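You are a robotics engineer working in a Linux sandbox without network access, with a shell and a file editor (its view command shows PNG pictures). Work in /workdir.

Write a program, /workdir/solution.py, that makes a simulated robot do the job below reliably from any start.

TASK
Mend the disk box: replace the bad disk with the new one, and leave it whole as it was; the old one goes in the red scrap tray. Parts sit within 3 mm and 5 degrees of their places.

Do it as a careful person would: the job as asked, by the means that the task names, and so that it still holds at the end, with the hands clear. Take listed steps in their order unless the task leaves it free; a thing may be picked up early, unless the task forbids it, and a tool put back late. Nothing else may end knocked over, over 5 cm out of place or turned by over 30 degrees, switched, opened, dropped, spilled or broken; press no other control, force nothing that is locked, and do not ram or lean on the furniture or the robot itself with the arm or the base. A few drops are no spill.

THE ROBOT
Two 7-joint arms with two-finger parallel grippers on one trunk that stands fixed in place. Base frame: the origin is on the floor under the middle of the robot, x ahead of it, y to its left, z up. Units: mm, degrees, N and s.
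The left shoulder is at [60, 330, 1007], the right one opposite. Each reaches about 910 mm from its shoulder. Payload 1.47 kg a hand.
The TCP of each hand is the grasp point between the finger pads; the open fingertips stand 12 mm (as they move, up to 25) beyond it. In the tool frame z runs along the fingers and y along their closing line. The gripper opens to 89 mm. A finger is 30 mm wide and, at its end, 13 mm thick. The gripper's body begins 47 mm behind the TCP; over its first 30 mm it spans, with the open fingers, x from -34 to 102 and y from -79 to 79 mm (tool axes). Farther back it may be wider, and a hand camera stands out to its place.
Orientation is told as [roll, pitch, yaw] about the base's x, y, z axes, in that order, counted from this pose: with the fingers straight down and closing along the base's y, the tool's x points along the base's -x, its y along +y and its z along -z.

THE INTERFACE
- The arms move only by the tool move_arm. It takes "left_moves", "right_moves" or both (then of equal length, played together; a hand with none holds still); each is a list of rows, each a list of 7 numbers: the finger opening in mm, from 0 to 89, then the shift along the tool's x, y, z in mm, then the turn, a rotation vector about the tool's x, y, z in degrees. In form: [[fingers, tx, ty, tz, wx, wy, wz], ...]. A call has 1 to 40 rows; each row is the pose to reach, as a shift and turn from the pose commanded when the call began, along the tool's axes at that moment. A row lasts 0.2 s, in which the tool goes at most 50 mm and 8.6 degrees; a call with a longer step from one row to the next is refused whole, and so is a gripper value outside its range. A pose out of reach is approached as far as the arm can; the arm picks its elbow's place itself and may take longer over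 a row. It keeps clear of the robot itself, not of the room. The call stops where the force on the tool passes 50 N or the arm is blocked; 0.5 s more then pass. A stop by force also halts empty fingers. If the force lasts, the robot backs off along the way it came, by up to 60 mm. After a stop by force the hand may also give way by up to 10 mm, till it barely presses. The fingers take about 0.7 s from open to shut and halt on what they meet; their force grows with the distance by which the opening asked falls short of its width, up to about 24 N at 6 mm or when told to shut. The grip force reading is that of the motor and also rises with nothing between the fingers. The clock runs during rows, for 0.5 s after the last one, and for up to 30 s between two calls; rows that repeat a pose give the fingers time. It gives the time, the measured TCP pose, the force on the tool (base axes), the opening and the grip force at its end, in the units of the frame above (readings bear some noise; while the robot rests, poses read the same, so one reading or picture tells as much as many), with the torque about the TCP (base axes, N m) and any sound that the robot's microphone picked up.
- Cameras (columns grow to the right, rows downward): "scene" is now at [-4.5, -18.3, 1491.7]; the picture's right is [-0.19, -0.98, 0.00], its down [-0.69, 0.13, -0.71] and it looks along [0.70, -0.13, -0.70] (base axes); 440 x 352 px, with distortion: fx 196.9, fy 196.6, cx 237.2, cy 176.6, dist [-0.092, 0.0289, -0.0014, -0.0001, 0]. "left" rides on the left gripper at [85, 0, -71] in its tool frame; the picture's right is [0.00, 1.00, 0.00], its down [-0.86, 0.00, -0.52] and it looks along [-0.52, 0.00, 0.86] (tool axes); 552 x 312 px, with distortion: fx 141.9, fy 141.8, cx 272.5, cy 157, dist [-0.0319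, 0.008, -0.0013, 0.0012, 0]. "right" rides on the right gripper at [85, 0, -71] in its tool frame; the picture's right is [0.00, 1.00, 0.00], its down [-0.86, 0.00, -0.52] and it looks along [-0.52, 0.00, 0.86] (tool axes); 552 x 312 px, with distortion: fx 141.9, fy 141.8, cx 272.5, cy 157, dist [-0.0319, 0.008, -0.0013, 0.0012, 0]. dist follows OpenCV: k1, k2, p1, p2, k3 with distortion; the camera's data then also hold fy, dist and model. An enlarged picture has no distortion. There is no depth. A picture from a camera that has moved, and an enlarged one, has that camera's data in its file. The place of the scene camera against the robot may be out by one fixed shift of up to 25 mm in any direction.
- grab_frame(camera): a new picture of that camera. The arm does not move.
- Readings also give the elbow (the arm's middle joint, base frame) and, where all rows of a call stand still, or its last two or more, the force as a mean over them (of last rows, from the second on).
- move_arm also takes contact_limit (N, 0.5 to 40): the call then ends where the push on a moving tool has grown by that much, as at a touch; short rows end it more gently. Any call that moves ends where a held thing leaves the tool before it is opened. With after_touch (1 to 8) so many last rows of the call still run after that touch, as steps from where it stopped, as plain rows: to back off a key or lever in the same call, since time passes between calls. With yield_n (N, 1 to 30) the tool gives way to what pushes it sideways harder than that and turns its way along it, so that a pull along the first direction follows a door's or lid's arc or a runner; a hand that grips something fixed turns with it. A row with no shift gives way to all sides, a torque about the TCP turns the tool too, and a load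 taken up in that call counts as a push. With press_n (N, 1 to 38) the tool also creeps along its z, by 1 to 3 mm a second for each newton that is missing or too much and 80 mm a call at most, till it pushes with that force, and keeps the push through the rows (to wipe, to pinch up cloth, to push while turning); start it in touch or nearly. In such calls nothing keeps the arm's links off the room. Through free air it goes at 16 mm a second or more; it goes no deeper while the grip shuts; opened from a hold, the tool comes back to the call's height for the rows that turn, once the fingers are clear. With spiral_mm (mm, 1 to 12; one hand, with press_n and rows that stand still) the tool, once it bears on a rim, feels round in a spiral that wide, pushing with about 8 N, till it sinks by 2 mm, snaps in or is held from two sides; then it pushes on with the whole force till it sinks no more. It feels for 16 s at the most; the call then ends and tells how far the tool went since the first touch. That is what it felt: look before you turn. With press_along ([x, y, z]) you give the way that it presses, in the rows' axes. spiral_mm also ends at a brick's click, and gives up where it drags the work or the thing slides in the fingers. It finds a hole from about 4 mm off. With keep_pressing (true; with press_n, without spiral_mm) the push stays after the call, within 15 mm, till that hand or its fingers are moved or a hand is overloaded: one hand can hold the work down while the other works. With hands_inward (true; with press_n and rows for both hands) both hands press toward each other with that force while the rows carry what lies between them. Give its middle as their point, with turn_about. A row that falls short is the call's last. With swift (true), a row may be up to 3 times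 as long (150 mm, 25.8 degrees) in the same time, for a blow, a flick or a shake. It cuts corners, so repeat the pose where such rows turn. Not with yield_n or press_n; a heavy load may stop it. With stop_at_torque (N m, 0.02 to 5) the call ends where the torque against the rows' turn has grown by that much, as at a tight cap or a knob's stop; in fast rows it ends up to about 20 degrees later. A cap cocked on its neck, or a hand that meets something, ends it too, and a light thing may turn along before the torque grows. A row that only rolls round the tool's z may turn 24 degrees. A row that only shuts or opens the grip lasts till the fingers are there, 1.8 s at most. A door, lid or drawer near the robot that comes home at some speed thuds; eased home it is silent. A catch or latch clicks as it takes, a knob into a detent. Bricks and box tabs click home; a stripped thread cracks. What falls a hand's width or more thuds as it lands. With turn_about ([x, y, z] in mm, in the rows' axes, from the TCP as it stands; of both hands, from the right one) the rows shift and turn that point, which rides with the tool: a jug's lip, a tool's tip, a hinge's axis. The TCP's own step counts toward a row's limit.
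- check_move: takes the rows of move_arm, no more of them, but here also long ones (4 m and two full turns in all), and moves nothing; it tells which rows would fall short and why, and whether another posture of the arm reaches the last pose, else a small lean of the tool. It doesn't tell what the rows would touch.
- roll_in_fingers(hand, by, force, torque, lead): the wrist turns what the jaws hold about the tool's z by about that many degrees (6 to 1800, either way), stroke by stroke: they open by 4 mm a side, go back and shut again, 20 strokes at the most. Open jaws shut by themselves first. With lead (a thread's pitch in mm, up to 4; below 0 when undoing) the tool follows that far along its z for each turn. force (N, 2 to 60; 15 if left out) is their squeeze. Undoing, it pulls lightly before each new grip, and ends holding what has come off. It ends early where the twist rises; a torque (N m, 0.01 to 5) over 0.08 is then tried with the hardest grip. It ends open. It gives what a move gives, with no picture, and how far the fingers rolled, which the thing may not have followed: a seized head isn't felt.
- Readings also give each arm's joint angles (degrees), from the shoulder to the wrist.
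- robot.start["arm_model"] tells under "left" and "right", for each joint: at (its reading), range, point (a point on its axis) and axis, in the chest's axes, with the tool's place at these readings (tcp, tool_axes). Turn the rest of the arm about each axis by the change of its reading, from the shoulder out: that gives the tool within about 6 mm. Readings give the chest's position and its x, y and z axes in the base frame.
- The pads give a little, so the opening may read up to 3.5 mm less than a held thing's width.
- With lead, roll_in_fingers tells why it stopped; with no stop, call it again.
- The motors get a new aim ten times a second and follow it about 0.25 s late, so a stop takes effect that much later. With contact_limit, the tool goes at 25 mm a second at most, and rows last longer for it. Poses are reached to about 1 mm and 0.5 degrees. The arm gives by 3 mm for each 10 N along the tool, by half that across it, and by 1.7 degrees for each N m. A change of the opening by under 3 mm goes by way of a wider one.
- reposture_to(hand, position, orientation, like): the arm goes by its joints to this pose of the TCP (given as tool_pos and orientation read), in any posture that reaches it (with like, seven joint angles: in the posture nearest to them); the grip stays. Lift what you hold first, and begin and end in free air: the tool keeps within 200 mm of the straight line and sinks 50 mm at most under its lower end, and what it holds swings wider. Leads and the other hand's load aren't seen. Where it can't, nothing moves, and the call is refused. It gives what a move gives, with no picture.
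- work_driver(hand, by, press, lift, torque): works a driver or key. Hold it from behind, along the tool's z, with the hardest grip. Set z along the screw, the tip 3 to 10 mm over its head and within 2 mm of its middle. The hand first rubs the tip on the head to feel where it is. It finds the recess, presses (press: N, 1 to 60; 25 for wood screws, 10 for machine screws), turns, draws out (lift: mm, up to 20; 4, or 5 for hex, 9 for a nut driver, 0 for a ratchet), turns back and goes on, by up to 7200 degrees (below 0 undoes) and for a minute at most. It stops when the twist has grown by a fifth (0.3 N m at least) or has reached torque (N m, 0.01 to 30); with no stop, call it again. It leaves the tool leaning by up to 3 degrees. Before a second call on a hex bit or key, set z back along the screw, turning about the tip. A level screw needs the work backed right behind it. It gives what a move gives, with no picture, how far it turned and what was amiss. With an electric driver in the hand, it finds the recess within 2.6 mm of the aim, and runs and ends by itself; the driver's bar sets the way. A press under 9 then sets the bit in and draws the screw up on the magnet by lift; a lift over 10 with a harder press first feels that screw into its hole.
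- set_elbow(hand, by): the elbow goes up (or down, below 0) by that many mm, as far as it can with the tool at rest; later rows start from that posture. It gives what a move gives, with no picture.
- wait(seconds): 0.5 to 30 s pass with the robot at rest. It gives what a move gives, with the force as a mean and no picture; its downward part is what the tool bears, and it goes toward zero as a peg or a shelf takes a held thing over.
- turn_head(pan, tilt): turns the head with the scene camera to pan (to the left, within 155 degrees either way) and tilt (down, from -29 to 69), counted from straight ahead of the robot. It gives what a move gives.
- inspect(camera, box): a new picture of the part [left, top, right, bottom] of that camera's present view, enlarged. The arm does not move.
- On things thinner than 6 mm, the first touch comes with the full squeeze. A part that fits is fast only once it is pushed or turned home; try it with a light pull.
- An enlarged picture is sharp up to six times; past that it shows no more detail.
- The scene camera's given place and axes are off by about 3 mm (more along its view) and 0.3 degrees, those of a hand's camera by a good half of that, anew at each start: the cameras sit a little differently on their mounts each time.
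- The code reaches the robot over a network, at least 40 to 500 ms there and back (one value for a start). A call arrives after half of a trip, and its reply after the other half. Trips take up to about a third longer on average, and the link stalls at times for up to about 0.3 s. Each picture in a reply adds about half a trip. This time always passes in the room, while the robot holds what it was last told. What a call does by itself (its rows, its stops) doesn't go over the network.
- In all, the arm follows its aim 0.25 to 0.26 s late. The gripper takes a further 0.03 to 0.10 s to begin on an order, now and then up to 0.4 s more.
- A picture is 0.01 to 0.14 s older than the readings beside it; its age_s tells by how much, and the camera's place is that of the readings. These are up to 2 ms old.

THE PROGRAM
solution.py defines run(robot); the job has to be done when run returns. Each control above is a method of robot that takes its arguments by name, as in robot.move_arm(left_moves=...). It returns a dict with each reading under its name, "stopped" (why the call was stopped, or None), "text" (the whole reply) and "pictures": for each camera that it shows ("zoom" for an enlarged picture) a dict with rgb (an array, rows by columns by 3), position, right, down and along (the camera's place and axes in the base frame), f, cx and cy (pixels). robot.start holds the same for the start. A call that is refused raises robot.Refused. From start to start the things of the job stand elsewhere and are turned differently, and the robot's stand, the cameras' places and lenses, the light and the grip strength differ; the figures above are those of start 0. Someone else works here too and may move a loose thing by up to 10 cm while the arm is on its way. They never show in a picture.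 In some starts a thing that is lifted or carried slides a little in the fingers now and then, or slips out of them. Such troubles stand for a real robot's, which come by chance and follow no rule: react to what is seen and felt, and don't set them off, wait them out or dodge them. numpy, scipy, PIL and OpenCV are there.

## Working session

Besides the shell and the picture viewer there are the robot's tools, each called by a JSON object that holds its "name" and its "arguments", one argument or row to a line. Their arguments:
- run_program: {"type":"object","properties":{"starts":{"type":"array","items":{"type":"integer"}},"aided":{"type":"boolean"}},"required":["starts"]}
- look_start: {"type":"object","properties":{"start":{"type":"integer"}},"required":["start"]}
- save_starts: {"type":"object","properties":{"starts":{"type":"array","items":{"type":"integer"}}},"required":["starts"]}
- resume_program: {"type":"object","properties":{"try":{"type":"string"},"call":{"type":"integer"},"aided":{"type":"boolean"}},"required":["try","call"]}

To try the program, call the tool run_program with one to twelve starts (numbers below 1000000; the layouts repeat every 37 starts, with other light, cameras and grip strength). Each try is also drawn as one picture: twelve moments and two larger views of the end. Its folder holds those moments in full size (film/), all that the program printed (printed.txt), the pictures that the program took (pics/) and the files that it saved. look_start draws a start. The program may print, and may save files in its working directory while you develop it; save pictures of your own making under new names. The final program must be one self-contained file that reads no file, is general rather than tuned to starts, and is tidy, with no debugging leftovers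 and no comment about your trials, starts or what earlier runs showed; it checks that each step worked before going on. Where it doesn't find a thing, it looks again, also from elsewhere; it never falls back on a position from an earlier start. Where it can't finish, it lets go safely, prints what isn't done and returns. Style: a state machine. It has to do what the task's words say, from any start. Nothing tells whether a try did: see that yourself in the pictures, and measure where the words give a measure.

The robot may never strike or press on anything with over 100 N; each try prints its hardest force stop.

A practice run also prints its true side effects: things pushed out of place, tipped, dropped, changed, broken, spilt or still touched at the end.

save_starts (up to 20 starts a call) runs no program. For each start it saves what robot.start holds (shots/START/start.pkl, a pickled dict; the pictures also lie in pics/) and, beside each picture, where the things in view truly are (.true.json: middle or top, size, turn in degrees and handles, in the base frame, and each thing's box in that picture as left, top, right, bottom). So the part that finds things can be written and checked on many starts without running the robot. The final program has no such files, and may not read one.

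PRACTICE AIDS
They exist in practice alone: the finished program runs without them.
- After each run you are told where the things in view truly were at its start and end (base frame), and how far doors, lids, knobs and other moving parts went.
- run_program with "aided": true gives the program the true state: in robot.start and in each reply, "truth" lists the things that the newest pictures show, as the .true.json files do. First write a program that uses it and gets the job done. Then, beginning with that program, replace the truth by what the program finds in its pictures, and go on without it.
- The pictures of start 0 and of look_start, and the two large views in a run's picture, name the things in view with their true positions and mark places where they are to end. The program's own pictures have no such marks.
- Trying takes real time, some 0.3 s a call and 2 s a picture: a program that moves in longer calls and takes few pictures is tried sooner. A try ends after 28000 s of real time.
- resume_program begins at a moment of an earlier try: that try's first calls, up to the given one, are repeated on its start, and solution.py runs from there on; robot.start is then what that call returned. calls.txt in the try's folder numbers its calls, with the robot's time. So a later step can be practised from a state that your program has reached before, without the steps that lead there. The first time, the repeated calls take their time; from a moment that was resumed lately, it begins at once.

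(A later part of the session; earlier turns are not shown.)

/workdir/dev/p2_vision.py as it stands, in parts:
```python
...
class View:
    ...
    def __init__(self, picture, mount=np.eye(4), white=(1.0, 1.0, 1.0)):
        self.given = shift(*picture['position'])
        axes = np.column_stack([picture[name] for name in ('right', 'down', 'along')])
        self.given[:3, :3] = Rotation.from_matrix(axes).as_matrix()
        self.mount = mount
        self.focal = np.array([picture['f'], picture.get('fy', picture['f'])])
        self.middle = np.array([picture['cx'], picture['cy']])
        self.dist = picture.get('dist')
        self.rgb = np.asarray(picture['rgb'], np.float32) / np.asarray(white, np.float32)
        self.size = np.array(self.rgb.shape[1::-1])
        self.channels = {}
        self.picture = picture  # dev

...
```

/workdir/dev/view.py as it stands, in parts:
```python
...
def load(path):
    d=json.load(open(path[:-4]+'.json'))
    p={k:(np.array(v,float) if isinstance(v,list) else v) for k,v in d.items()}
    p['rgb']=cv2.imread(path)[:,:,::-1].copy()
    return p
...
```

{"name": "run_program", "arguments": {
  "starts": [24,25,26,27,28,29,30,31,32,33,34,35]
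}}

```text
start 24: the program ran to its end; ended at 358 s after 193 calls; force stops 0; side effects: none; picture: runs/040_start24/film.png
truly, at the start (base frame, mm): new disk middle [725.0, -365.0, 818.0], turned -90.0 degrees; disk box lid middle [675.0, -230.0, 897.0], turned -90.0 degrees; scrap tray top [665.0, -72.0, 744.0], turned -90.0 degrees; green lead middle [625.0, 58.0, 743.0]; yellow lead middle [625.0, 150.0, 743.0]; red scrap tray middle [665.0, -72.0, 760.0], turned -90.0 degrees; disk box middle [675.0, -230.0, 806.0], turned -90.0 degrees; purple lead middle [624.0, 244.0, 743.0]
truly, at the end (base frame, mm): new disk middle [675.0, -254.0, 826.0], turned -90.0 degrees; disk box lid middle [675.0, -230.0, 897.0], turned -90.0 degrees; bad disk middle [663.0, -70.0, 754.0], turned 6.0 degrees; scrap tray top [666.0, -72.0, 744.0], turned -90.0 degrees; disk box middle [675.0, -230.0, 806.0], turned -90.0 degrees
The disk box is mended.

start 25: the program ran to its end; ended at 362 s after 196 calls; force stops 0; side effects: none; picture: runs/040_start25/film.png
truly, at the start (base frame, mm): new disk middle [725.0, -315.0, 818.0], turned -90.0 degrees; disk box lid middle [675.0, -180.0, 897.0], turned -90.0 degrees; scrap tray top [665.0, -22.0, 744.0], turned -90.0 degrees; disk box middle [675.0, -180.0, 806.0], turned -90.0 degrees
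truly, at the end (base frame, mm): new disk middle [675.0, -204.0, 826.0], turned -90.0 degrees; disk box lid middle [675.0, -180.0, 897.0], turned -91.0 degrees; bad disk middle [662.0, -20.0, 754.0], turned 10.0 degrees; scrap tray top [665.0, -22.0, 744.0], turned -90.0 degrees; disk box middle [675.0, -180.0, 806.0], turned -90.0 degrees
The disk box is mended.

start 26: the program ran to its end; ended at 372 s after 199 calls; force stops 0; side effects: none; picture: runs/040_start26/film.png
truly, at the start (base frame, mm): new disk middle [725.0, -365.0, 818.0], turned -90.0 degrees; disk box lid middle [675.0, -230.0, 897.0], turned -90.0 degrees; scrap tray top [665.0, -72.0, 744.0], turned -90.0 degrees; disk box middle [675.0, -230.0, 806.0], turned -90.0 degrees
truly, at the end (base frame, mm): new disk middle [675.0, -255.0, 826.0], turned -90.0 degrees; disk box lid middle [675.0, -231.0, 897.0], turned -91.0 degrees; bad disk middle [662.0, -72.0, 754.0], turned 8.0 degrees; scrap tray top [665.0, -72.0, 744.0], turned -90.0 degrees; disk box middle [675.0, -231.0, 806.0], turned -90.0 degrees
The disk box is mended.

start 27: the program ran to its end; ended at 363 s after 188 calls; force stops 0; side effects: none; picture: runs/040_start27/film.png
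truly, at the start (base frame, mm): new disk middle [725.0, -315.0, 818.0], turned -90.0 degrees; disk box lid middle [675.0, -180.0, 897.0], turned -90.0 degrees; scrap tray top [665.0, -22.0, 744.0], turned -90.0 degrees; green lead middle [625.0, 108.0, 743.0]; yellow lead middle [625.0, 200.0, 743.0]; red scrap tray middle [665.0, -22.0, 760.0], turned -90.0 degrees
truly, at the end (base frame, mm): new disk middle [675.0, -204.0, 826.0], turned -90.0 degrees; disk box lid middle [675.0, -180.0, 897.0], turned -90.0 degrees; bad disk middle [662.0, -20.0, 754.0], turned 6.0 degrees; scrap tray top [665.0, -22.0, 744.0], turned -90.0 degrees; disk box middle [675.0, -180.0, 806.0], turned -90.0 degrees
The disk box is mended.

start 28: the program ran to its end; ended at 437 s after 186 calls; force stops 0; side effects: none; picture: runs/040_start28/film.png
truly, at the start (base frame, mm): new disk middle [725.0, -365.0, 818.0], turned -90.0 degrees; disk box lid middle [675.0, -230.0, 897.0], turned -90.0 degrees; scrap tray top [665.0, -72.0, 744.0], turned -90.0 degrees; disk box middle [675.0, -230.0, 806.0], turned -90.0 degrees
truly, at the end (base frame, mm): new disk middle [675.0, -254.0, 826.0], turned -90.0 degrees; disk box lid middle [675.0, -230.0, 897.0], turned -90.0 degrees; bad disk middle [662.0, -71.0, 754.0], turned 5.0 degrees; scrap tray top [665.0, -72.0, 744.0], turned -90.0 degrees; disk box middle [675.0, -230.0, 806.0], turned -90.0 degrees
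The disk box is mended.

start 29: the program ran to its end; ended at 360 s after 194 calls; force stops 0; side effects: none; picture: runs/040_start29/film.png
truly, at the start (base frame, mm): new disk middle [725.0, -315.0, 818.0], turned -90.0 degrees; disk box lid middle [675.0, -180.0, 897.0], turned -90.0 degrees; scrap tray top [665.0, -22.0, 744.0], turned -90.0 degrees
truly, at the end (base frame, mm): new disk middle [675.0, -204.0, 826.0], turned -90.0 degrees; disk box lid middle [675.0, -180.0, 897.0], turned -91.0 degrees; bad disk middle [663.0, -21.0, 754.0], turned 5.0 degrees; scrap tray top [665.0, -22.0, 744.0], turned -90.0 degrees; disk box middle [675.0, -180.0, 806.0], turned -90.0 degrees
The disk box is mended.

start 30: the program ran to its end; ended at 392 s after 190 calls; force stops 0; side effects: none; picture: runs/040_start30/film.png
truly, at the start (base frame, mm): new disk middle [725.0, -315.0, 818.0], turned -90.0 degrees; disk box lid middle [675.0, -180.0, 897.0], turned -90.0 degrees; scrap tray top [665.0, -22.0, 744.0], turned -90.0 degrees; disk box middle [675.0, -180.0, 806.0], turned -90.0 degrees
truly, at the end (base frame, mm): new disk middle [675.0, -204.0, 826.0], turned -90.0 degrees; disk box lid middle [675.0, -180.0, 897.0], turned -90.0 degrees; bad disk middle [664.0, -21.0, 754.0], turned 7.0 degrees; scrap tray top [665.0, -22.0, 744.0], turned -90.0 degrees; disk box middle [675.0, -180.0, 806.0], turned -90.0 degrees
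The disk box is mended.

start 31: the program ran to its end; ended at 358 s after 191 calls; force stops 0; side effects: none; picture: runs/040_start31/film.png
truly, at the start (base frame, mm): new disk middle [725.0, -315.0, 818.0], turned -90.0 degrees; disk box lid middle [675.0, -180.0, 897.0], turned -90.0 degrees; scrap tray top [665.0, -22.0, 744.0], turned -90.0 degrees; disk box middle [675.0, -180.0, 806.0], turned -90.0 degrees
truly, at the end (base frame, mm): new disk middle [675.0, -204.0, 826.0], turned -90.0 degrees; disk box lid middle [675.0, -180.0, 897.0], turned -90.0 degrees; bad disk middle [663.0, -21.0, 754.0], turned 6.0 degrees; scrap tray top [665.0, -22.0, 744.0], turned -90.0 degrees; disk box middle [675.0, -180.0, 806.0], turned -90.0 degrees
The disk box is mended.

start 32: the program ran to its end; ended at 357 s after 186 calls; force stops 0; side effects: none; picture: runs/040_start32/film.png
truly, at the start (base frame, mm): new disk middle [725.0, -315.0, 818.0], turned -90.0 degrees; disk box lid middle [675.0, -180.0, 897.0], turned -90.0 degrees; scrap tray top [665.0, -22.0, 744.0], turned -90.0 degrees; green lead middle [625.0, 108.0, 743.0]; red scrap tray middle [665.0, -22.0, 760.0], turned -90.0 degrees; yellow lead middle [625.0, 200.0, 743.0]; disk box middle [675.0, -180.0, 806.0], turned -90.0 degrees
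truly, at the end (base frame, mm): new disk middle [675.0, -204.0, 826.0], turned -90.0 degrees; disk box lid middle [675.0, -180.0, 897.0], turned -90.0 degrees; bad disk middle [664.0, -21.0, 754.0], turned 6.0 degrees; scrap tray top [665.0, -22.0, 744.0], turned -90.0 degrees; disk box middle [675.0, -180.0, 806.0], turned -90.0 degrees
The disk box is mended.

start 33: the program ran to its end; ended at 280 s after 140 calls; force stops 0; side effects: nas lid on the floor; picture: runs/040_start33/film.png
truly, at the start (base frame, mm): new disk middle [725.0, -315.0, 818.0], turned -90.0 degrees; disk box lid middle [675.0, -180.0, 897.0], turned -90.0 degrees; scrap tray top [665.0, -22.0, 744.0], turned -90.0 degrees; disk box middle [675.0, -180.0, 806.0], turned -90.0 degrees; green lead middle [625.0, 108.0, 743.0]; yellow lead middle [625.0, 200.0, 743.0]; red scrap tray middle [665.0, -22.0, 760.0], turned -90.0 degrees
truly, at the end (base frame, mm): good disk middle [675.0, -156.0, 826.0], turned -90.0 degrees; new disk middle [725.0, -315.0, 818.0], turned -90.0 degrees; orange clamp bar middle [675.0, -180.0, 889.0], turned -90.0 degrees; disk box lid middle [177.0, -232.0, 47.0], turned 30.0 degrees; bad disk middle [675.0, -204.0, 826.0], turned -90.0 degrees; scrap tray top [665.0, -22.0, 744.0], turned -90.0 degrees; disk box middle [675.0, -180.0, 806.0], turned -90.0 degrees
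Trouble in trying to take off the lid: the part slipped out of the fingers.
Trouble in trying to take off the lid: the lid was not found.
Trouble in trying to take off the lid: the lid was not found.
Trouble in trying to take off the lid: the lid was not found.
Not done: take off the lid, take off the clamp bar, put the bad disk in the scrap tray, fit the new disk, put the clamp bar back, put the lid back.

start 34: the program ran to its end; ended at 348 s after 186 calls; force stops 0; side effects: none; picture: runs/040_start34/film.png
truly, at the start (base frame, mm): new disk middle [725.0, -315.0, 818.0], turned -90.0 degrees; disk box lid middle [675.0, -180.0, 897.0], turned -90.0 degrees; scrap tray top [665.0, -22.0, 744.0], turned -90.0 degrees; green lead middle [625.0, 108.0, 743.0]; yellow lead middle [625.0, 200.0, 743.0]; red scrap tray middle [665.0, -22.0, 760.0], turned -90.0 degrees
truly, at the end (base frame, mm): new disk middle [675.0, -204.0, 826.0], turned -90.0 degrees; disk box lid middle [675.0, -180.0, 897.0], turned -90.0 degrees; bad disk middle [664.0, -21.0, 754.0], turned 7.0 degrees; scrap tray top [665.0, -22.0, 744.0], turned -90.0 degrees; disk box middle [675.0, -180.0, 806.0], turned -90.0 degrees
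The disk box is mended.

start 35: the program ran to its end; ended at 446 s after 189 calls; force stops 0; side effects: none; picture: runs/040_start35/film.png
truly, at the start (base frame, mm): new disk middle [725.0, -315.0, 818.0], turned -90.0 degrees; disk box lid middle [675.0, -180.0, 897.0], turned -90.0 degrees; scrap tray top [665.0, -22.0, 744.0], turned -90.0 degrees; green lead middle [625.0, 108.0, 743.0]; red scrap tray middle [665.0, -22.0, 760.0], turned -90.0 degrees; yellow lead middle [625.0, 200.0, 743.0]
truly, at the end (base frame, mm): new disk middle [675.0, -204.0, 826.0], turned -90.0 degrees; disk box lid middle [675.0, -180.0, 897.0], turned -90.0 degrees; bad disk middle [664.0, -21.0, 754.0], turned 6.0 degrees; scrap tray top [665.0, -22.0, 744.0], turned -90.0 degrees; disk box middle [675.0, -180.0, 806.0], turned -90.0 degrees
The disk box is mended.
```

View /workdir/runs/040_start33/film.png

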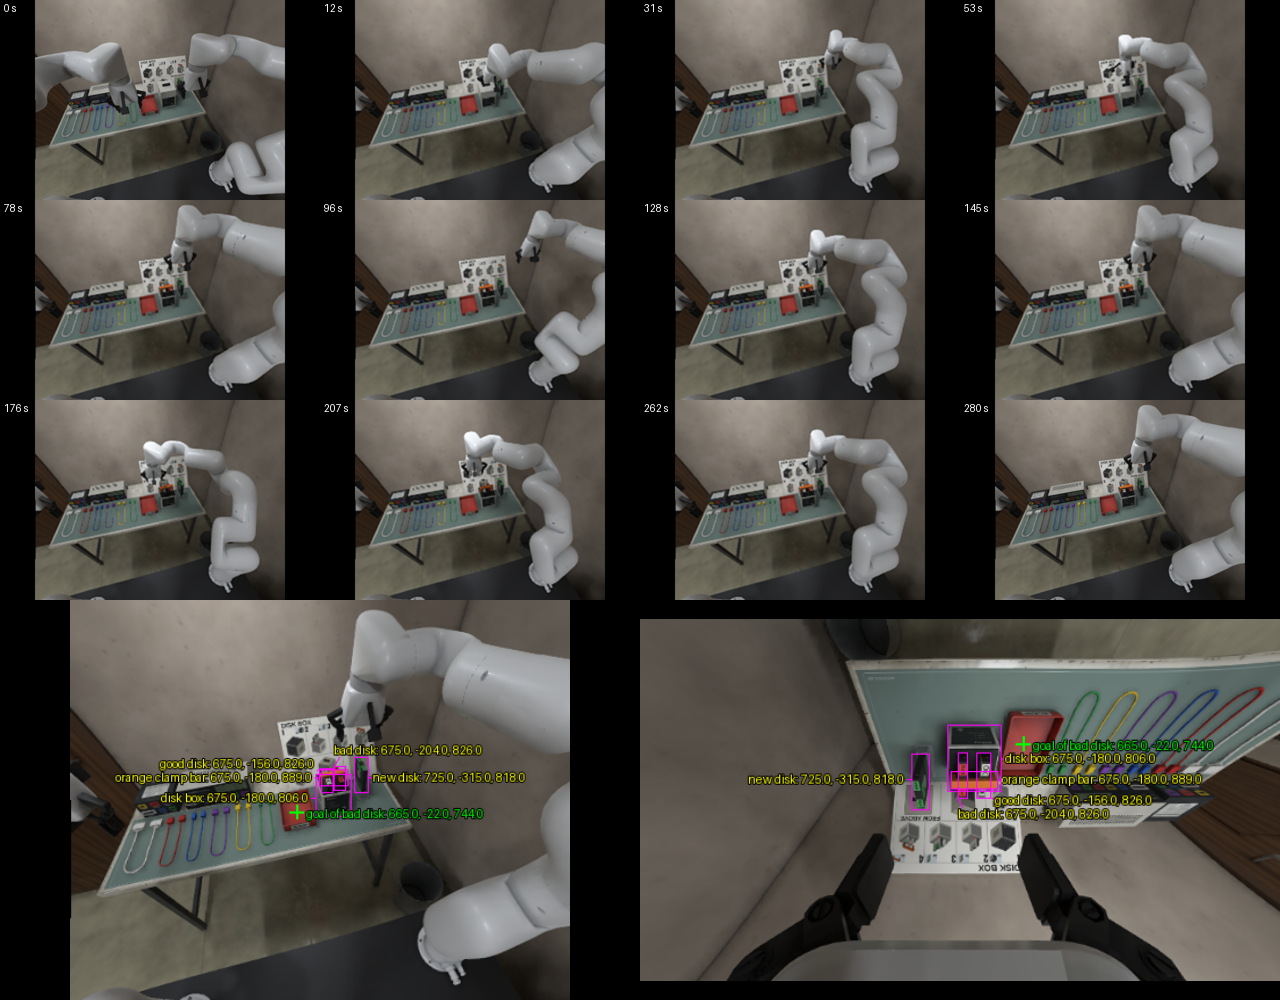

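```bash
cd /workdir; ls runs/040_start33 runs/040_start33/film runs/040_start33/pics | head -80; cut -c1-220 runs/040_start33/calls.txt | sed -n 1,50p; cat dev/inside.py; python3 dev/inside.py 040
```

```text
runs/040_start33:
calls.txt
film
film.png
pics
printed.txt
solution.py

runs/040_start33/film:
00_0s.png
01_12s.png
02_31s.png
03_53s.png
04_78s.png
05_96s.png
06_128s.png
07_145s.png
08_176s.png
09_207s.png
10_262s.png
11_280s.png

runs/040_start33/pics:
000_left.json
000_left.png
000_right.json
000_right.png
000_scene.json
000_scene.png
004_right.json
004_right.png
007_zoom.json
007_zoom.png
009_zoom.json
009_zoom.png
012_zoom.json
012_zoom.png
015_right.json
015_right.png
017_right.json
017_right.png
018_zoom.json
018_zoom.png
021_zoom.json
021_zoom.png
023_zoom.json
023_zoom.png
026_right.json
026_right.png
029_zoom.json
029_zoom.png
032_zoom.json
032_zoom.png
037_zoom.json
037_zoom.png
045_right.json
045_right.png
046_zoom.json
046_zoom.png
048_right.json
048_right.png
049_zoom.json
049_zoom.png
052_zoom.json
052_zoom.png
054_zoom.json
054_zoom.png
060_right.json
060_right.png
061_zoom.json
061_zoom.png
064_zoom.json
064_zoom.png
066_zoom.json
066_zoom.png
070_right.json
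070_right.png
071_zoom.json
071_zoom.png
074_zoom.json
1 3.2 s move_arm
2 5.2 s reposture_to
3 5.2 s grab_frame
4 11.8 s move_arm
5 11.8 s inspect
6 14.3 s move_arm
7 14.3 s inspect
8 18.8 s move_arm
9 18.8 s inspect
10 24.5 s move_arm
11 24.5 s grab_frame
12 26.6 s move_arm
13 26.6 s grab_frame
14 26.8 s inspect
15 31.2 s move_arm
16 31.2 s inspect
17 33.5 s move_arm
18 33.5 s inspect
19 47.4 s move_arm
20 47.5 s grab_frame
21 52.8 s move_arm
22 52.9 s inspect
23 55.1 s move_arm
24 57.7 s move_arm
25 57.8 s inspect
26 60.5 s move_arm
27 62.1 s move_arm
28 64.2 s move_arm
29 64.3 s inspect
30 68.2 s move_arm
31 69.8 s move_arm
32 71.8 s move_arm
33 72.9 s move_arm
34 77.7 s move_arm
35 77.8 s grab_frame
36 77.9 s inspect
37 80.3 s move_arm
38 80.3 s grab_frame
39 80.4 s inspect
40 86.8 s move_arm
41 86.9 s inspect
42 88.7 s move_arm
43 88.8 s inspect
44 95.9 s move_arm
45 97.3 s reposture_to
46 98.3 s reposture_to
47 99.0 s reposture_to
48 99.1 s grab_frame
49 99.2 s inspect
50 108.8 s move_arm
import sys,glob,json
import numpy as np, cv2
tiles=[]
for d in sorted(glob.glob('/workdir/runs/%s_start*'%sys.argv[1]),key=lambda d:int(d.split('start')[1])):
    best=None
    for f in sorted(glob.glob(d+'/pics/*_zoom.png')):
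        im=cv2.imread(f); b,g,r=[im[...,i].astype(float) for i in range(3)]
        o=(np.minimum(r-g,g-b)>0.16*r+8).mean()
        if o>0.06: best=im
    t=cv2.resize(best,(320,260)) if best is not None else np.zeros((260,320,3),np.uint8)
    cv2.putText(t,d.split('start')[1],(4,20),0,0.7,(0,255,255),2); tiles.append(t)
while len(tiles)%4: tiles.append(tiles[0]*0)
cv2.imwrite('/workdir/pics/inside_%s.png'%sys.argv[1],np.vstack([np.hstack(tiles[i:i+4]) for i in range(0,len(tiles),4)]))
```

```bash
cd /workdir; python3 - <<'E'
import cv2,numpy as np,json
d='runs/040_start33/pics/'
ims=[]
for n in ['029_zoom','032_zoom','037_zoom','045_right']:
    im=cv2.imread(d+n+'.png'); j=json.load(open(d+n+'.json')); print(n,im.shape,j.get('position'))
    im=cv2.resize(im,(560,400)); cv2.putText(im,n,(4,20),0,0.7,(0,255,255),2); ims.append(im)
cv2.imwrite('pics/slip33.png',np.vstack([np.hstack(ims[:2]),np.hstack(ims[2:])]))
E
```

```text
029_zoom (315, 552, 3) [675.2, -96.2, 1058.9]
032_zoom (315, 552, 3) [675.1, -96.0, 1015.2]
037_zoom (315, 552, 3) [675.7, -95.7, 1079.5]
045_right (312, 552, 3) [433.3, -219.9, 1196.5]
```

View /workdir/pics/slip33.png

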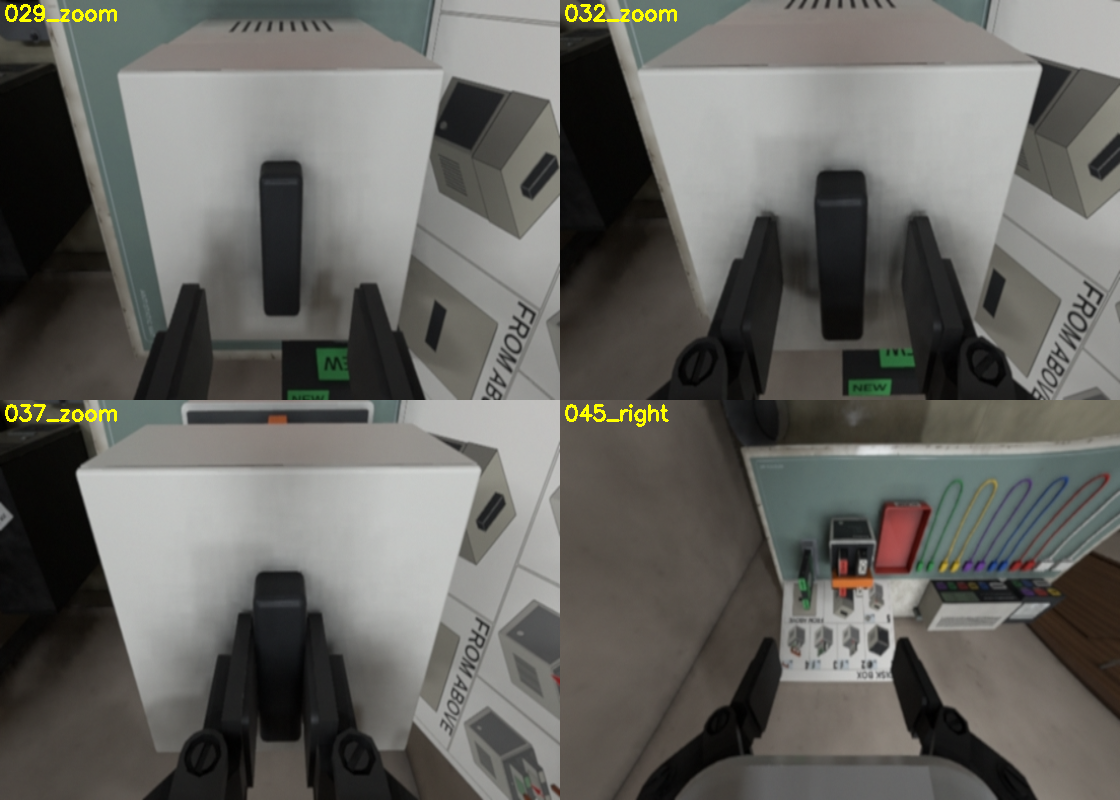

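View /workdir/pics/inside_040.png

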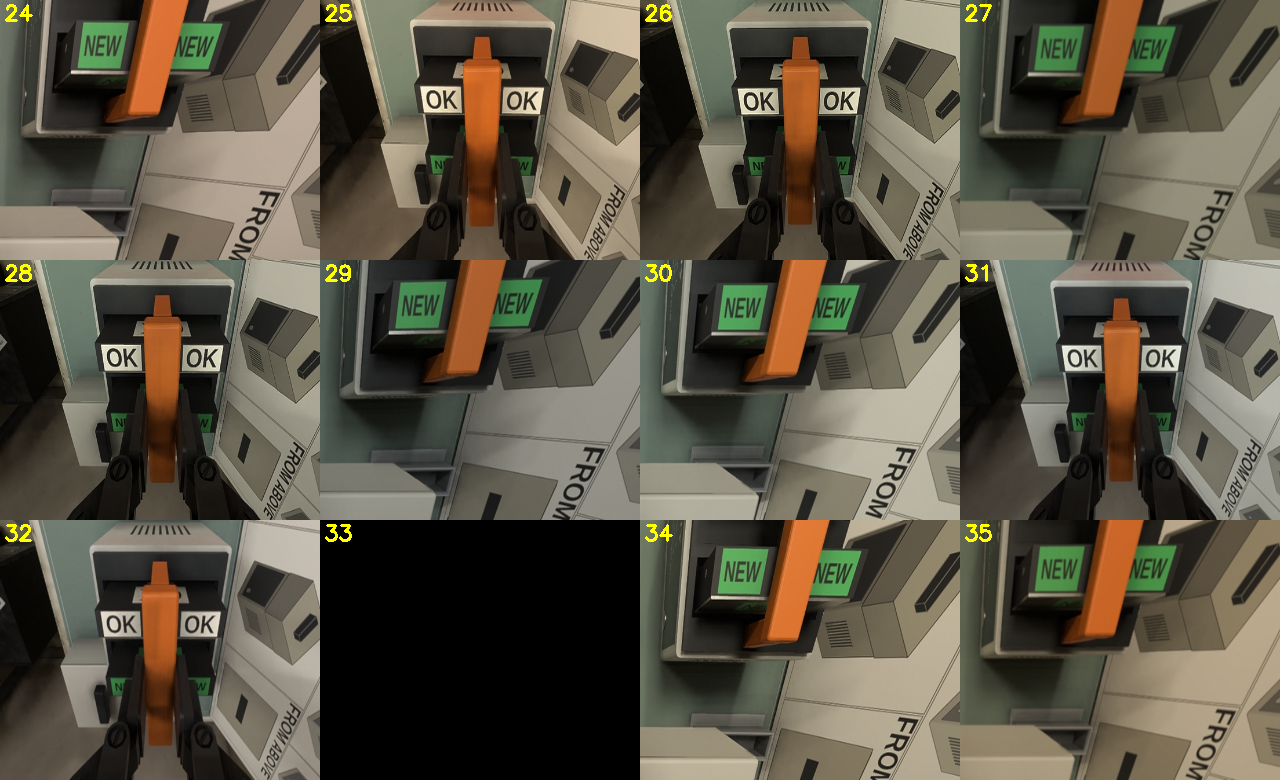

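{"name": "run_program", "arguments": {
  "starts": [36,61,62,63,64,65,66,67,68,69,70,71]
}}

```text
start 36: the program ran to its end; ended at 361 s after 194 calls; force stops 0; side effects: none; picture: runs/041_start36/film.png
truly, at the start (base frame, mm): new disk middle [725.0, -315.0, 818.0], turned -90.0 degrees; disk box lid middle [675.0, -180.0, 897.0], turned -90.0 degrees; scrap tray top [665.0, -22.0, 744.0], turned -90.0 degrees; disk box middle [675.0, -180.0, 806.0], turned -90.0 degrees; green lead middle [625.0, 108.0, 743.0]; yellow lead middle [625.0, 200.0, 743.0]; red scrap tray middle [665.0, -22.0, 760.0], turned -90.0 degrees
truly, at the end (base frame, mm): new disk middle [675.0, -204.0, 826.0], turned -90.0 degrees; disk box lid middle [675.0, -180.0, 897.0], turned -90.0 degrees; bad disk middle [663.0, -21.0, 754.0], turned 5.0 degrees; scrap tray top [665.0, -22.0, 744.0], turned -90.0 degrees; disk box middle [675.0, -180.0, 806.0], turned -90.0 degrees
The disk box is mended.

start 61: the program ran to its end; ended at 417 s after 192 calls; force stops 0; side effects: none; picture: runs/041_start61/film.png
truly, at the start (base frame, mm): new disk middle [725.0, -365.0, 818.0], turned -90.0 degrees; disk box lid middle [675.0, -230.0, 897.0], turned -90.0 degrees; scrap tray top [665.0, -72.0, 744.0], turned -90.0 degrees; green lead middle [625.0, 58.0, 743.0]; yellow lead middle [625.0, 150.0, 743.0]
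truly, at the end (base frame, mm): new disk middle [675.0, -254.0, 826.0], turned -90.0 degrees; disk box lid middle [675.0, -230.0, 897.0], turned -90.0 degrees; bad disk middle [663.0, -71.0, 754.0], turned 5.0 degrees; scrap tray top [665.0, -72.0, 744.0], turned -90.0 degrees; disk box middle [675.0, -230.0, 806.0], turned -90.0 degrees
The disk box is mended.

start 62: the program ran to its end; ended at 368 s after 201 calls; force stops 0; side effects: none; picture: runs/041_start62/film.png
truly, at the start (base frame, mm): new disk middle [725.0, -315.0, 818.0], turned -90.0 degrees; disk box lid middle [675.0, -180.0, 897.0], turned -90.0 degrees; scrap tray top [665.0, -22.0, 744.0], turned -90.0 degrees; green lead middle [625.0, 108.0, 743.0]; red scrap tray middle [665.0, -22.0, 760.0], turned -90.0 degrees; yellow lead middle [625.0, 200.0, 743.0]
truly, at the end (base frame, mm): new disk middle [675.0, -204.0, 826.0], turned -90.0 degrees; disk box lid middle [675.0, -180.0, 897.0], turned -90.0 degrees; bad disk middle [663.0, -21.0, 754.0], turned 5.0 degrees; scrap tray top [665.0, -22.0, 744.0], turned -90.0 degrees; disk box middle [675.0, -180.0, 806.0], turned -90.0 degrees
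The disk box is mended.

start 63: the program ran to its end; ended at 378 s after 193 calls; force stops 0; side effects: none; picture: runs/041_start63/film.png
truly, at the start (base frame, mm): new disk middle [725.0, -365.0, 818.0], turned -90.0 degrees; disk box lid middle [675.0, -230.0, 897.0], turned -90.0 degrees; scrap tray top [665.0, -72.0, 744.0], turned -90.0 degrees; disk box middle [675.0, -230.0, 806.0], turned -90.0 degrees
truly, at the end (base frame, mm): new disk middle [675.0, -254.0, 826.0], turned -90.0 degrees; disk box lid middle [675.0, -230.0, 897.0], turned -90.0 degrees; bad disk middle [663.0, -73.0, 754.0], turned 9.0 degrees; scrap tray top [665.0, -72.0, 744.0], turned -90.0 degrees; disk box middle [675.0, -230.0, 806.0], turned -90.0 degrees
The disk box is mended.

start 64: the program ran to its end; ended at 419 s after 216 calls; force stops 0; side effects: none; picture: runs/041_start64/film.png
truly, at the start (base frame, mm): new disk middle [725.0, -315.0, 818.0], turned -90.0 degrees; disk box lid middle [675.0, -180.0, 897.0], turned -90.0 degrees; scrap tray top [665.0, -22.0, 744.0], turned -90.0 degrees; green lead middle [625.0, 108.0, 743.0]; red scrap tray middle [665.0, -22.0, 760.0], turned -90.0 degrees; yellow lead middle [625.0, 200.0, 743.0]; green plug middle [748.0, 88.0, 747.0], turned -90.0 degrees; disk box middle [675.0, -180.0, 806.0], turned -90.0 degrees; green plug middle [748.0, 128.0, 747.0], turned -90.0 degrees; yellow plug middle [748.0, 178.0, 747.0], turned -90.0 degrees; purple lead middle [625.0, 294.0, 743.0]
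truly, at the end (base frame, mm): new disk middle [675.0, -204.0, 826.0], turned -90.0 degrees; disk box lid middle [675.0, -180.0, 897.0], turned -90.0 degrees; bad disk middle [661.0, -20.0, 754.0], turned 3.0 degrees; scrap tray top [665.0, -22.0, 744.0], turned -90.0 degrees; disk box middle [675.0, -180.0, 806.0], turned -90.0 degrees
Trouble in trying to fit the new disk: the part slipped out of the fingers.
The disk box is mended.

start 65: the program ran to its end; ended at 420 s after 193 calls; force stops 0; side effects: none; picture: runs/041_start65/film.png
truly, at the start (base frame, mm): new disk middle [725.0, -365.0, 818.0], turned -90.0 degrees; disk box lid middle [675.0, -230.0, 897.0], turned -90.0 degrees; scrap tray top [665.0, -72.0, 744.0], turned -90.0 degrees; green lead middle [625.0, 58.0, 743.0]; red scrap tray middle [665.0, -72.0, 760.0], turned -90.0 degrees; yellow lead middle [625.0, 150.0, 743.0]; disk box middle [675.0, -230.0, 806.0], turned -90.0 degrees; green plug middle [747.0, 38.0, 747.0], turned -90.0 degrees; purple lead middle [624.0, 244.0, 743.0]; green plug middle [747.0, 78.0, 747.0], turned -90.0 degrees
truly, at the end (base frame, mm): new disk middle [675.0, -254.0, 826.0], turned -90.0 degrees; disk box lid middle [675.0, -230.0, 897.0], turned -90.0 degrees; bad disk middle [662.0, -71.0, 754.0], turned 6.0 degrees; scrap tray top [665.0, -72.0, 744.0], turned -90.0 degrees; disk box middle [675.0, -230.0, 806.0], turned -90.0 degrees
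The disk box is mended.

start 66: the program ran to its end; ended at 418 s after 194 calls; force stops 0; side effects: none; picture: runs/041_start66/film.png
truly, at the start (base frame, mm): new disk middle [725.0, -315.0, 818.0], turned -90.0 degrees; disk box lid middle [675.0, -180.0, 897.0], turned -90.0 degrees; scrap tray top [665.0, -22.0, 744.0], turned -90.0 degrees; disk box middle [675.0, -180.0, 806.0], turned -90.0 degrees
truly, at the end (base frame, mm): new disk middle [675.0, -204.0, 826.0], turned -90.0 degrees; disk box lid middle [675.0, -180.0, 897.0], turned -90.0 degrees; bad disk middle [664.0, -22.0, 754.0], turned 3.0 degrees; scrap tray top [665.0, -22.0, 744.0], turned -90.0 degrees; disk box middle [675.0, -180.0, 806.0], turned -90.0 degrees
The disk box is mended.

start 67: the program ran to its end; ended at 371 s after 194 calls; force stops 0; side effects: none; picture: runs/041_start67/film.png
truly, at the start (base frame, mm): new disk middle [725.0, -315.0, 818.0], turned -90.0 degrees; disk box lid middle [675.0, -180.0, 897.0], turned -90.0 degrees; scrap tray top [665.0, -22.0, 744.0], turned -90.0 degrees
truly, at the end (base frame, mm): new disk middle [675.0, -204.0, 826.0], turned -90.0 degrees; disk box lid middle [675.0, -180.0, 897.0], turned -90.0 degrees; bad disk middle [662.0, -20.0, 754.0], turned 4.0 degrees; scrap tray top [665.0, -22.0, 744.0], turned -90.0 degrees; disk box middle [675.0, -180.0, 806.0], turned -90.0 degrees
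The disk box is mended.

start 68: the program ran to its end; ended at 388 s after 194 calls; force stops 0; side effects: none; picture: runs/041_start68/film.png
truly, at the start (base frame, mm): new disk middle [725.0, -315.0, 818.0], turned -90.0 degrees; disk box lid middle [675.0, -180.0, 897.0], turned -90.0 degrees; scrap tray top [665.0, -22.0, 744.0], turned -90.0 degrees; disk box middle [675.0, -180.0, 806.0], turned -90.0 degrees
truly, at the end (base frame, mm): new disk middle [675.0, -204.0, 826.0], turned -90.0 degrees; disk box lid middle [675.0, -180.0, 897.0], turned -91.0 degrees; bad disk middle [660.0, -20.0, 754.0], turned 5.0 degrees; scrap tray top [665.0, -22.0, 744.0], turned -90.0 degrees; disk box middle [675.0, -180.0, 806.0], turned -90.0 degrees
The disk box is mended.

start 69: the program ran to its end; ended at 415 s after 184 calls; force stops 0; side effects: none; picture: runs/041_start69/film.png
truly, at the start (base frame, mm): new disk middle [725.0, -315.0, 818.0], turned -90.0 degrees; disk box lid middle [675.0, -180.0, 897.0], turned -90.0 degrees; scrap tray top [665.0, -22.0, 744.0], turned -90.0 degrees; green lead middle [625.0, 108.0, 743.0]; yellow lead middle [625.0, 200.0, 743.0]; red scrap tray middle [665.0, -22.0, 760.0], turned -90.0 degrees; purple lead middle [625.0, 294.0, 743.0]
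truly, at the end (base frame, mm): new disk middle [675.0, -204.0, 826.0], turned -90.0 degrees; disk box lid middle [675.0, -180.0, 897.0], turned -90.0 degrees; bad disk middle [665.0, -20.0, 754.0], turned 5.0 degrees; scrap tray top [665.0, -22.0, 744.0], turned -90.0 degrees; disk box middle [675.0, -180.0, 806.0], turned -90.0 degrees
The disk box is mended.

start 70: the program ran to its end; ended at 385 s after 189 calls; force stops 0; side effects: none; picture: runs/041_start70/film.png
truly, at the start (base frame, mm): new disk middle [725.0, -315.0, 818.0], turned -90.0 degrees; disk box lid middle [675.0, -180.0, 897.0], turned -90.0 degrees; scrap tray top [665.0, -22.0, 744.0], turned -90.0 degrees; green lead middle [625.0, 108.0, 743.0]; yellow lead middle [625.0, 200.0, 743.0]
truly, at the end (base frame, mm): new disk middle [675.0, -204.0, 826.0], turned -90.0 degrees; disk box lid middle [675.0, -180.0, 897.0], turned -90.0 degrees; bad disk middle [661.0, -21.0, 754.0], turned 6.0 degrees; scrap tray top [665.0, -22.0, 744.0], turned -90.0 degrees; disk box middle [675.0, -180.0, 806.0], turned -90.0 degrees
The disk box is mended.

start 71: the program ran to its end; ended at 371 s after 191 calls; force stops 0; side effects: none; picture: runs/041_start71/film.png
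truly, at the start (base frame, mm): new disk middle [725.0, -315.0, 818.0], turned -90.0 degrees; disk box lid middle [675.0, -180.0, 897.0], turned -90.0 degrees; scrap tray top [665.0, -22.0, 744.0], turned -90.0 degrees
truly, at the end (base frame, mm): new disk middle [675.0, -204.0, 826.0], turned -90.0 degrees; disk box lid middle [675.0, -180.0, 897.0], turned -90.0 degrees; bad disk middle [668.0, -22.0, 754.0], turned 8.0 degrees; scrap tray top [665.0, -22.0, 744.0], turned -90.0 degrees; disk box middle [675.0, -180.0, 806.0], turned -90.0 degrees
The disk box is mended.
```

```bash
cd /workdir; python3 dev/inside.py 041; md5sum solution.py dev/old6/final_solution.py runs/041_start71/solution.py
```

```text
22aadbf8def6df1e2978b008ba3163ea  solution.py
22aadbf8def6df1e2978b008ba3163ea  dev/old6/final_solution.py
22aadbf8def6df1e2978b008ba3163ea  runs/041_start71/solution.py
```

View /workdir/pics/inside_041.png

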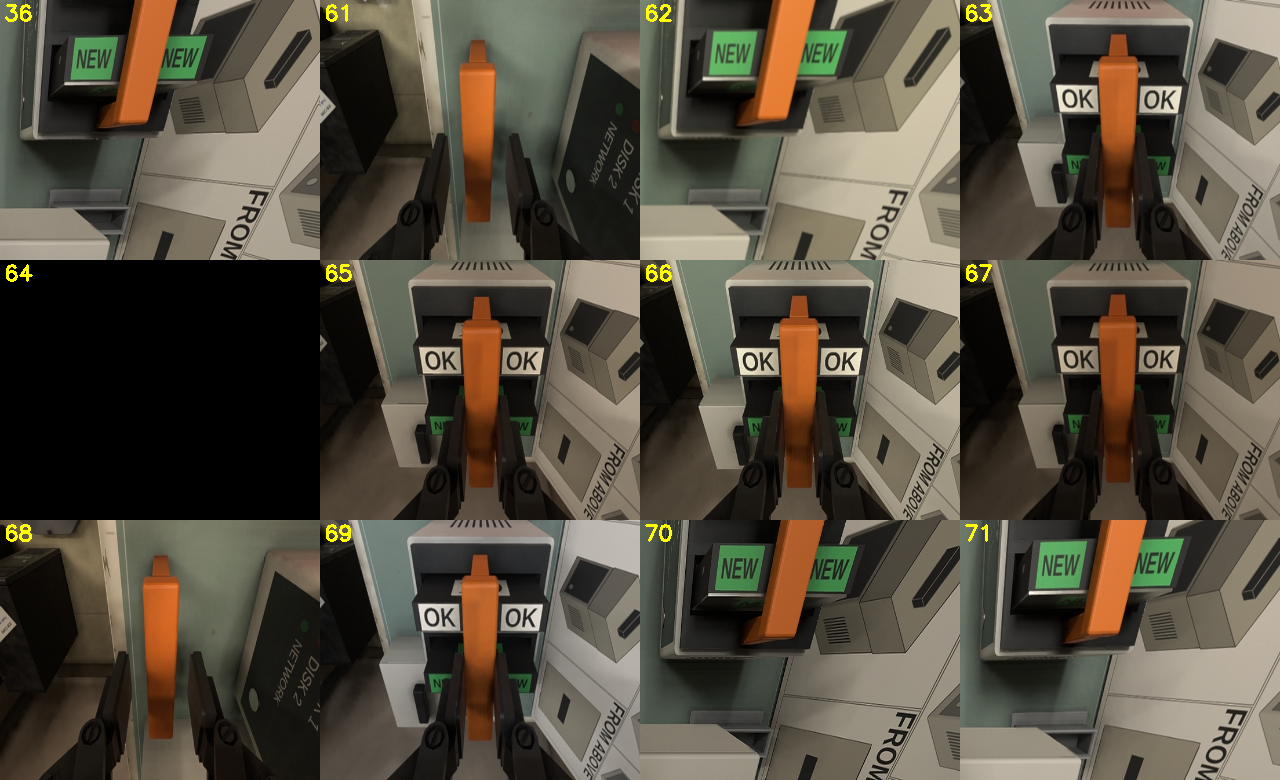

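View /workdir/runs/041_start64/film.png

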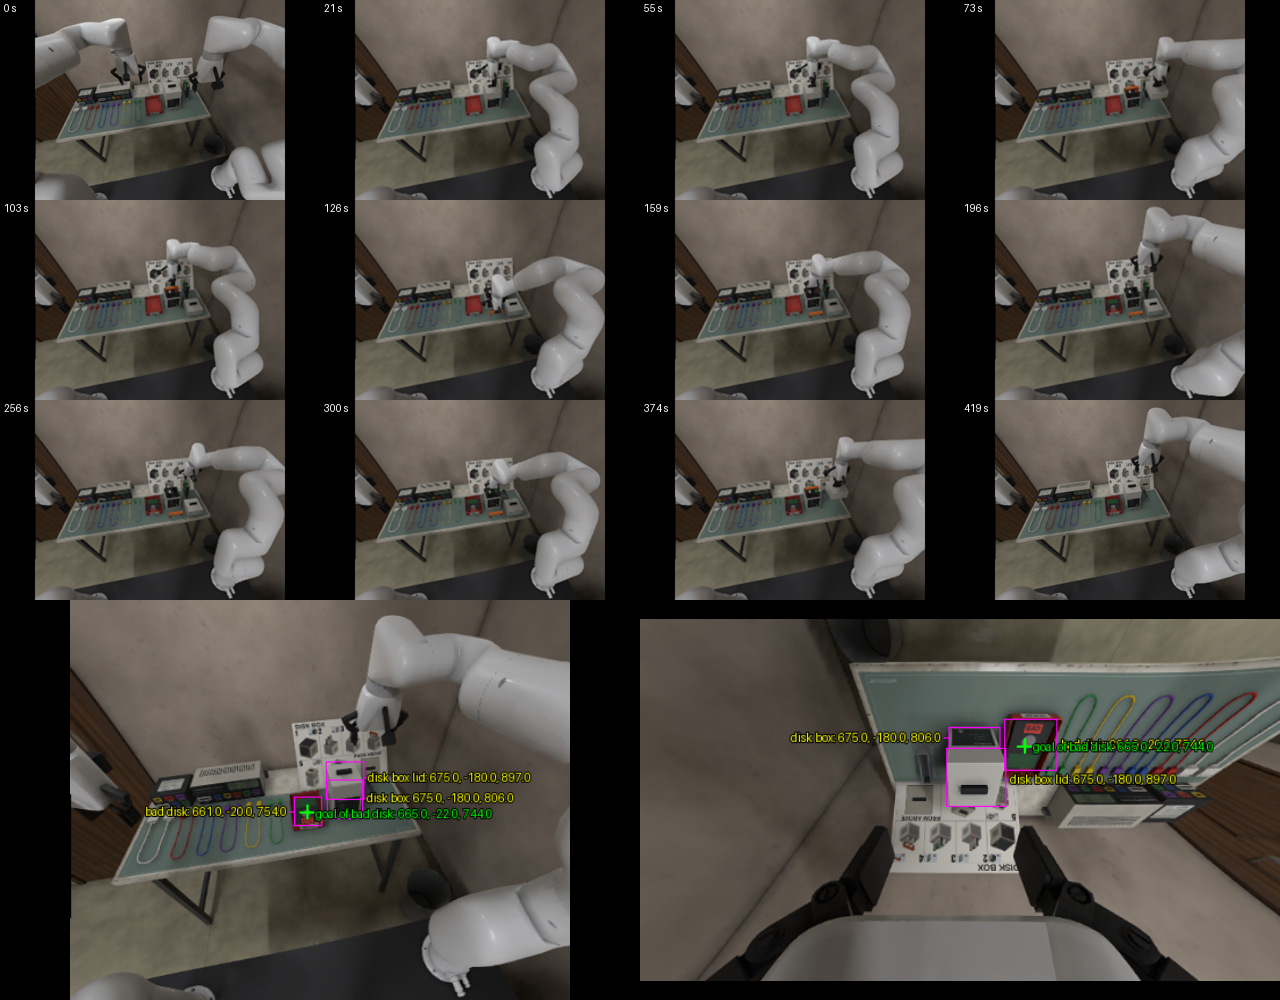

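```bash
cd /workdir; python3 - <<'E'
import cv2,numpy as np,json,glob
rows=[]
for s in (61,64,68):
    fs=sorted(glob.glob(f'runs/041_start{s}/pics/*_zoom.png'))
    print(s,len(fs),[f.split('/')[-1][:3] for f in fs[-12:]])
    ts=[]
    for f in fs[-9:-4]:
        t=cv2.resize(cv2.imread(f),(300,230)); cv2.putText(t,f'{s}:'+f.split('/')[-1][:3],(4,20),0,0.6,(0,255,255),2); ts.append(t)
    rows.append(np.hstack(ts))
cv2.imwrite('pics/inside_041b.png',np.vstack(rows))
E
```

```text
61 47 ['166', '167', '169', '172', '186', '190', '193', '198', '199', '201', '205', '226']
64 53 ['193', '194', '196', '200', '213', '216', '219', '224', '225', '227', '230', '250']
68 47 ['167', '168', '170', '173', '185', '189', '192', '196', '197', '201', '204', '226']
```

View /workdir/pics/inside_041b.png

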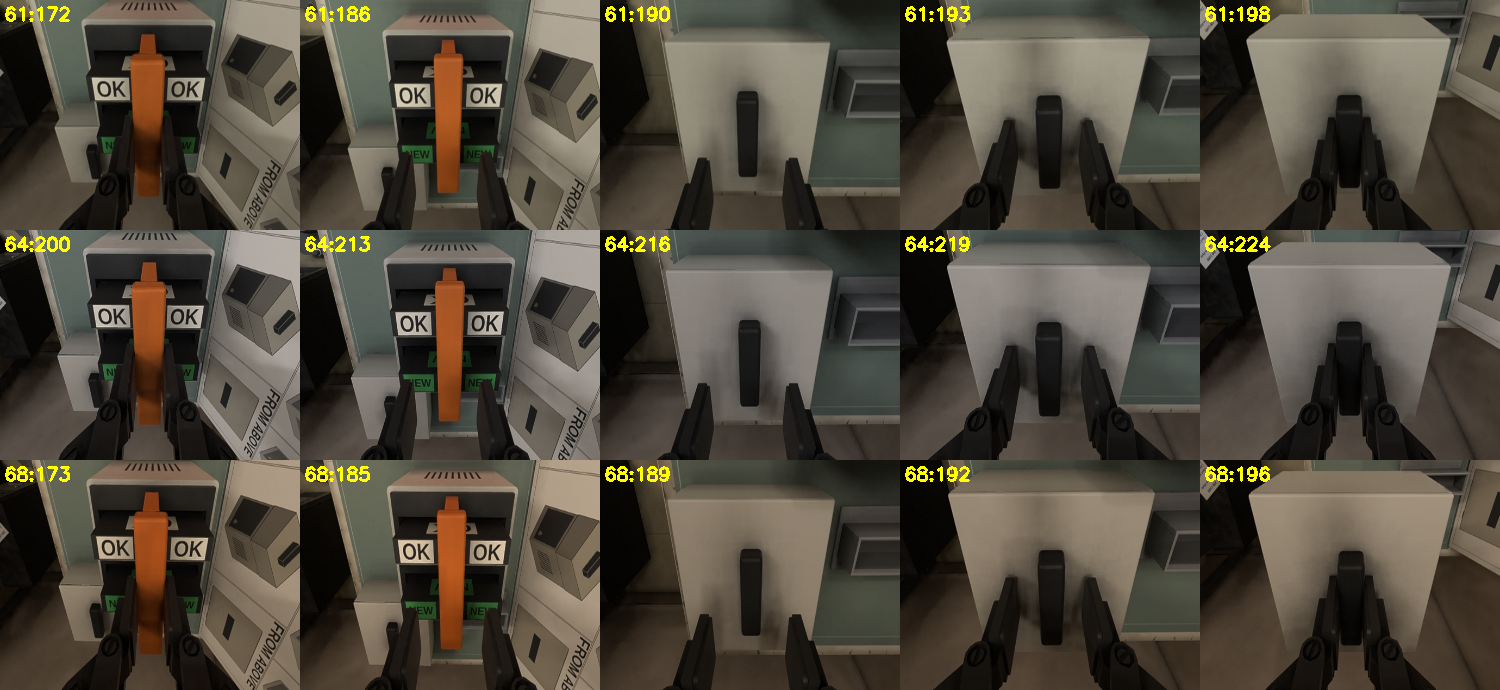

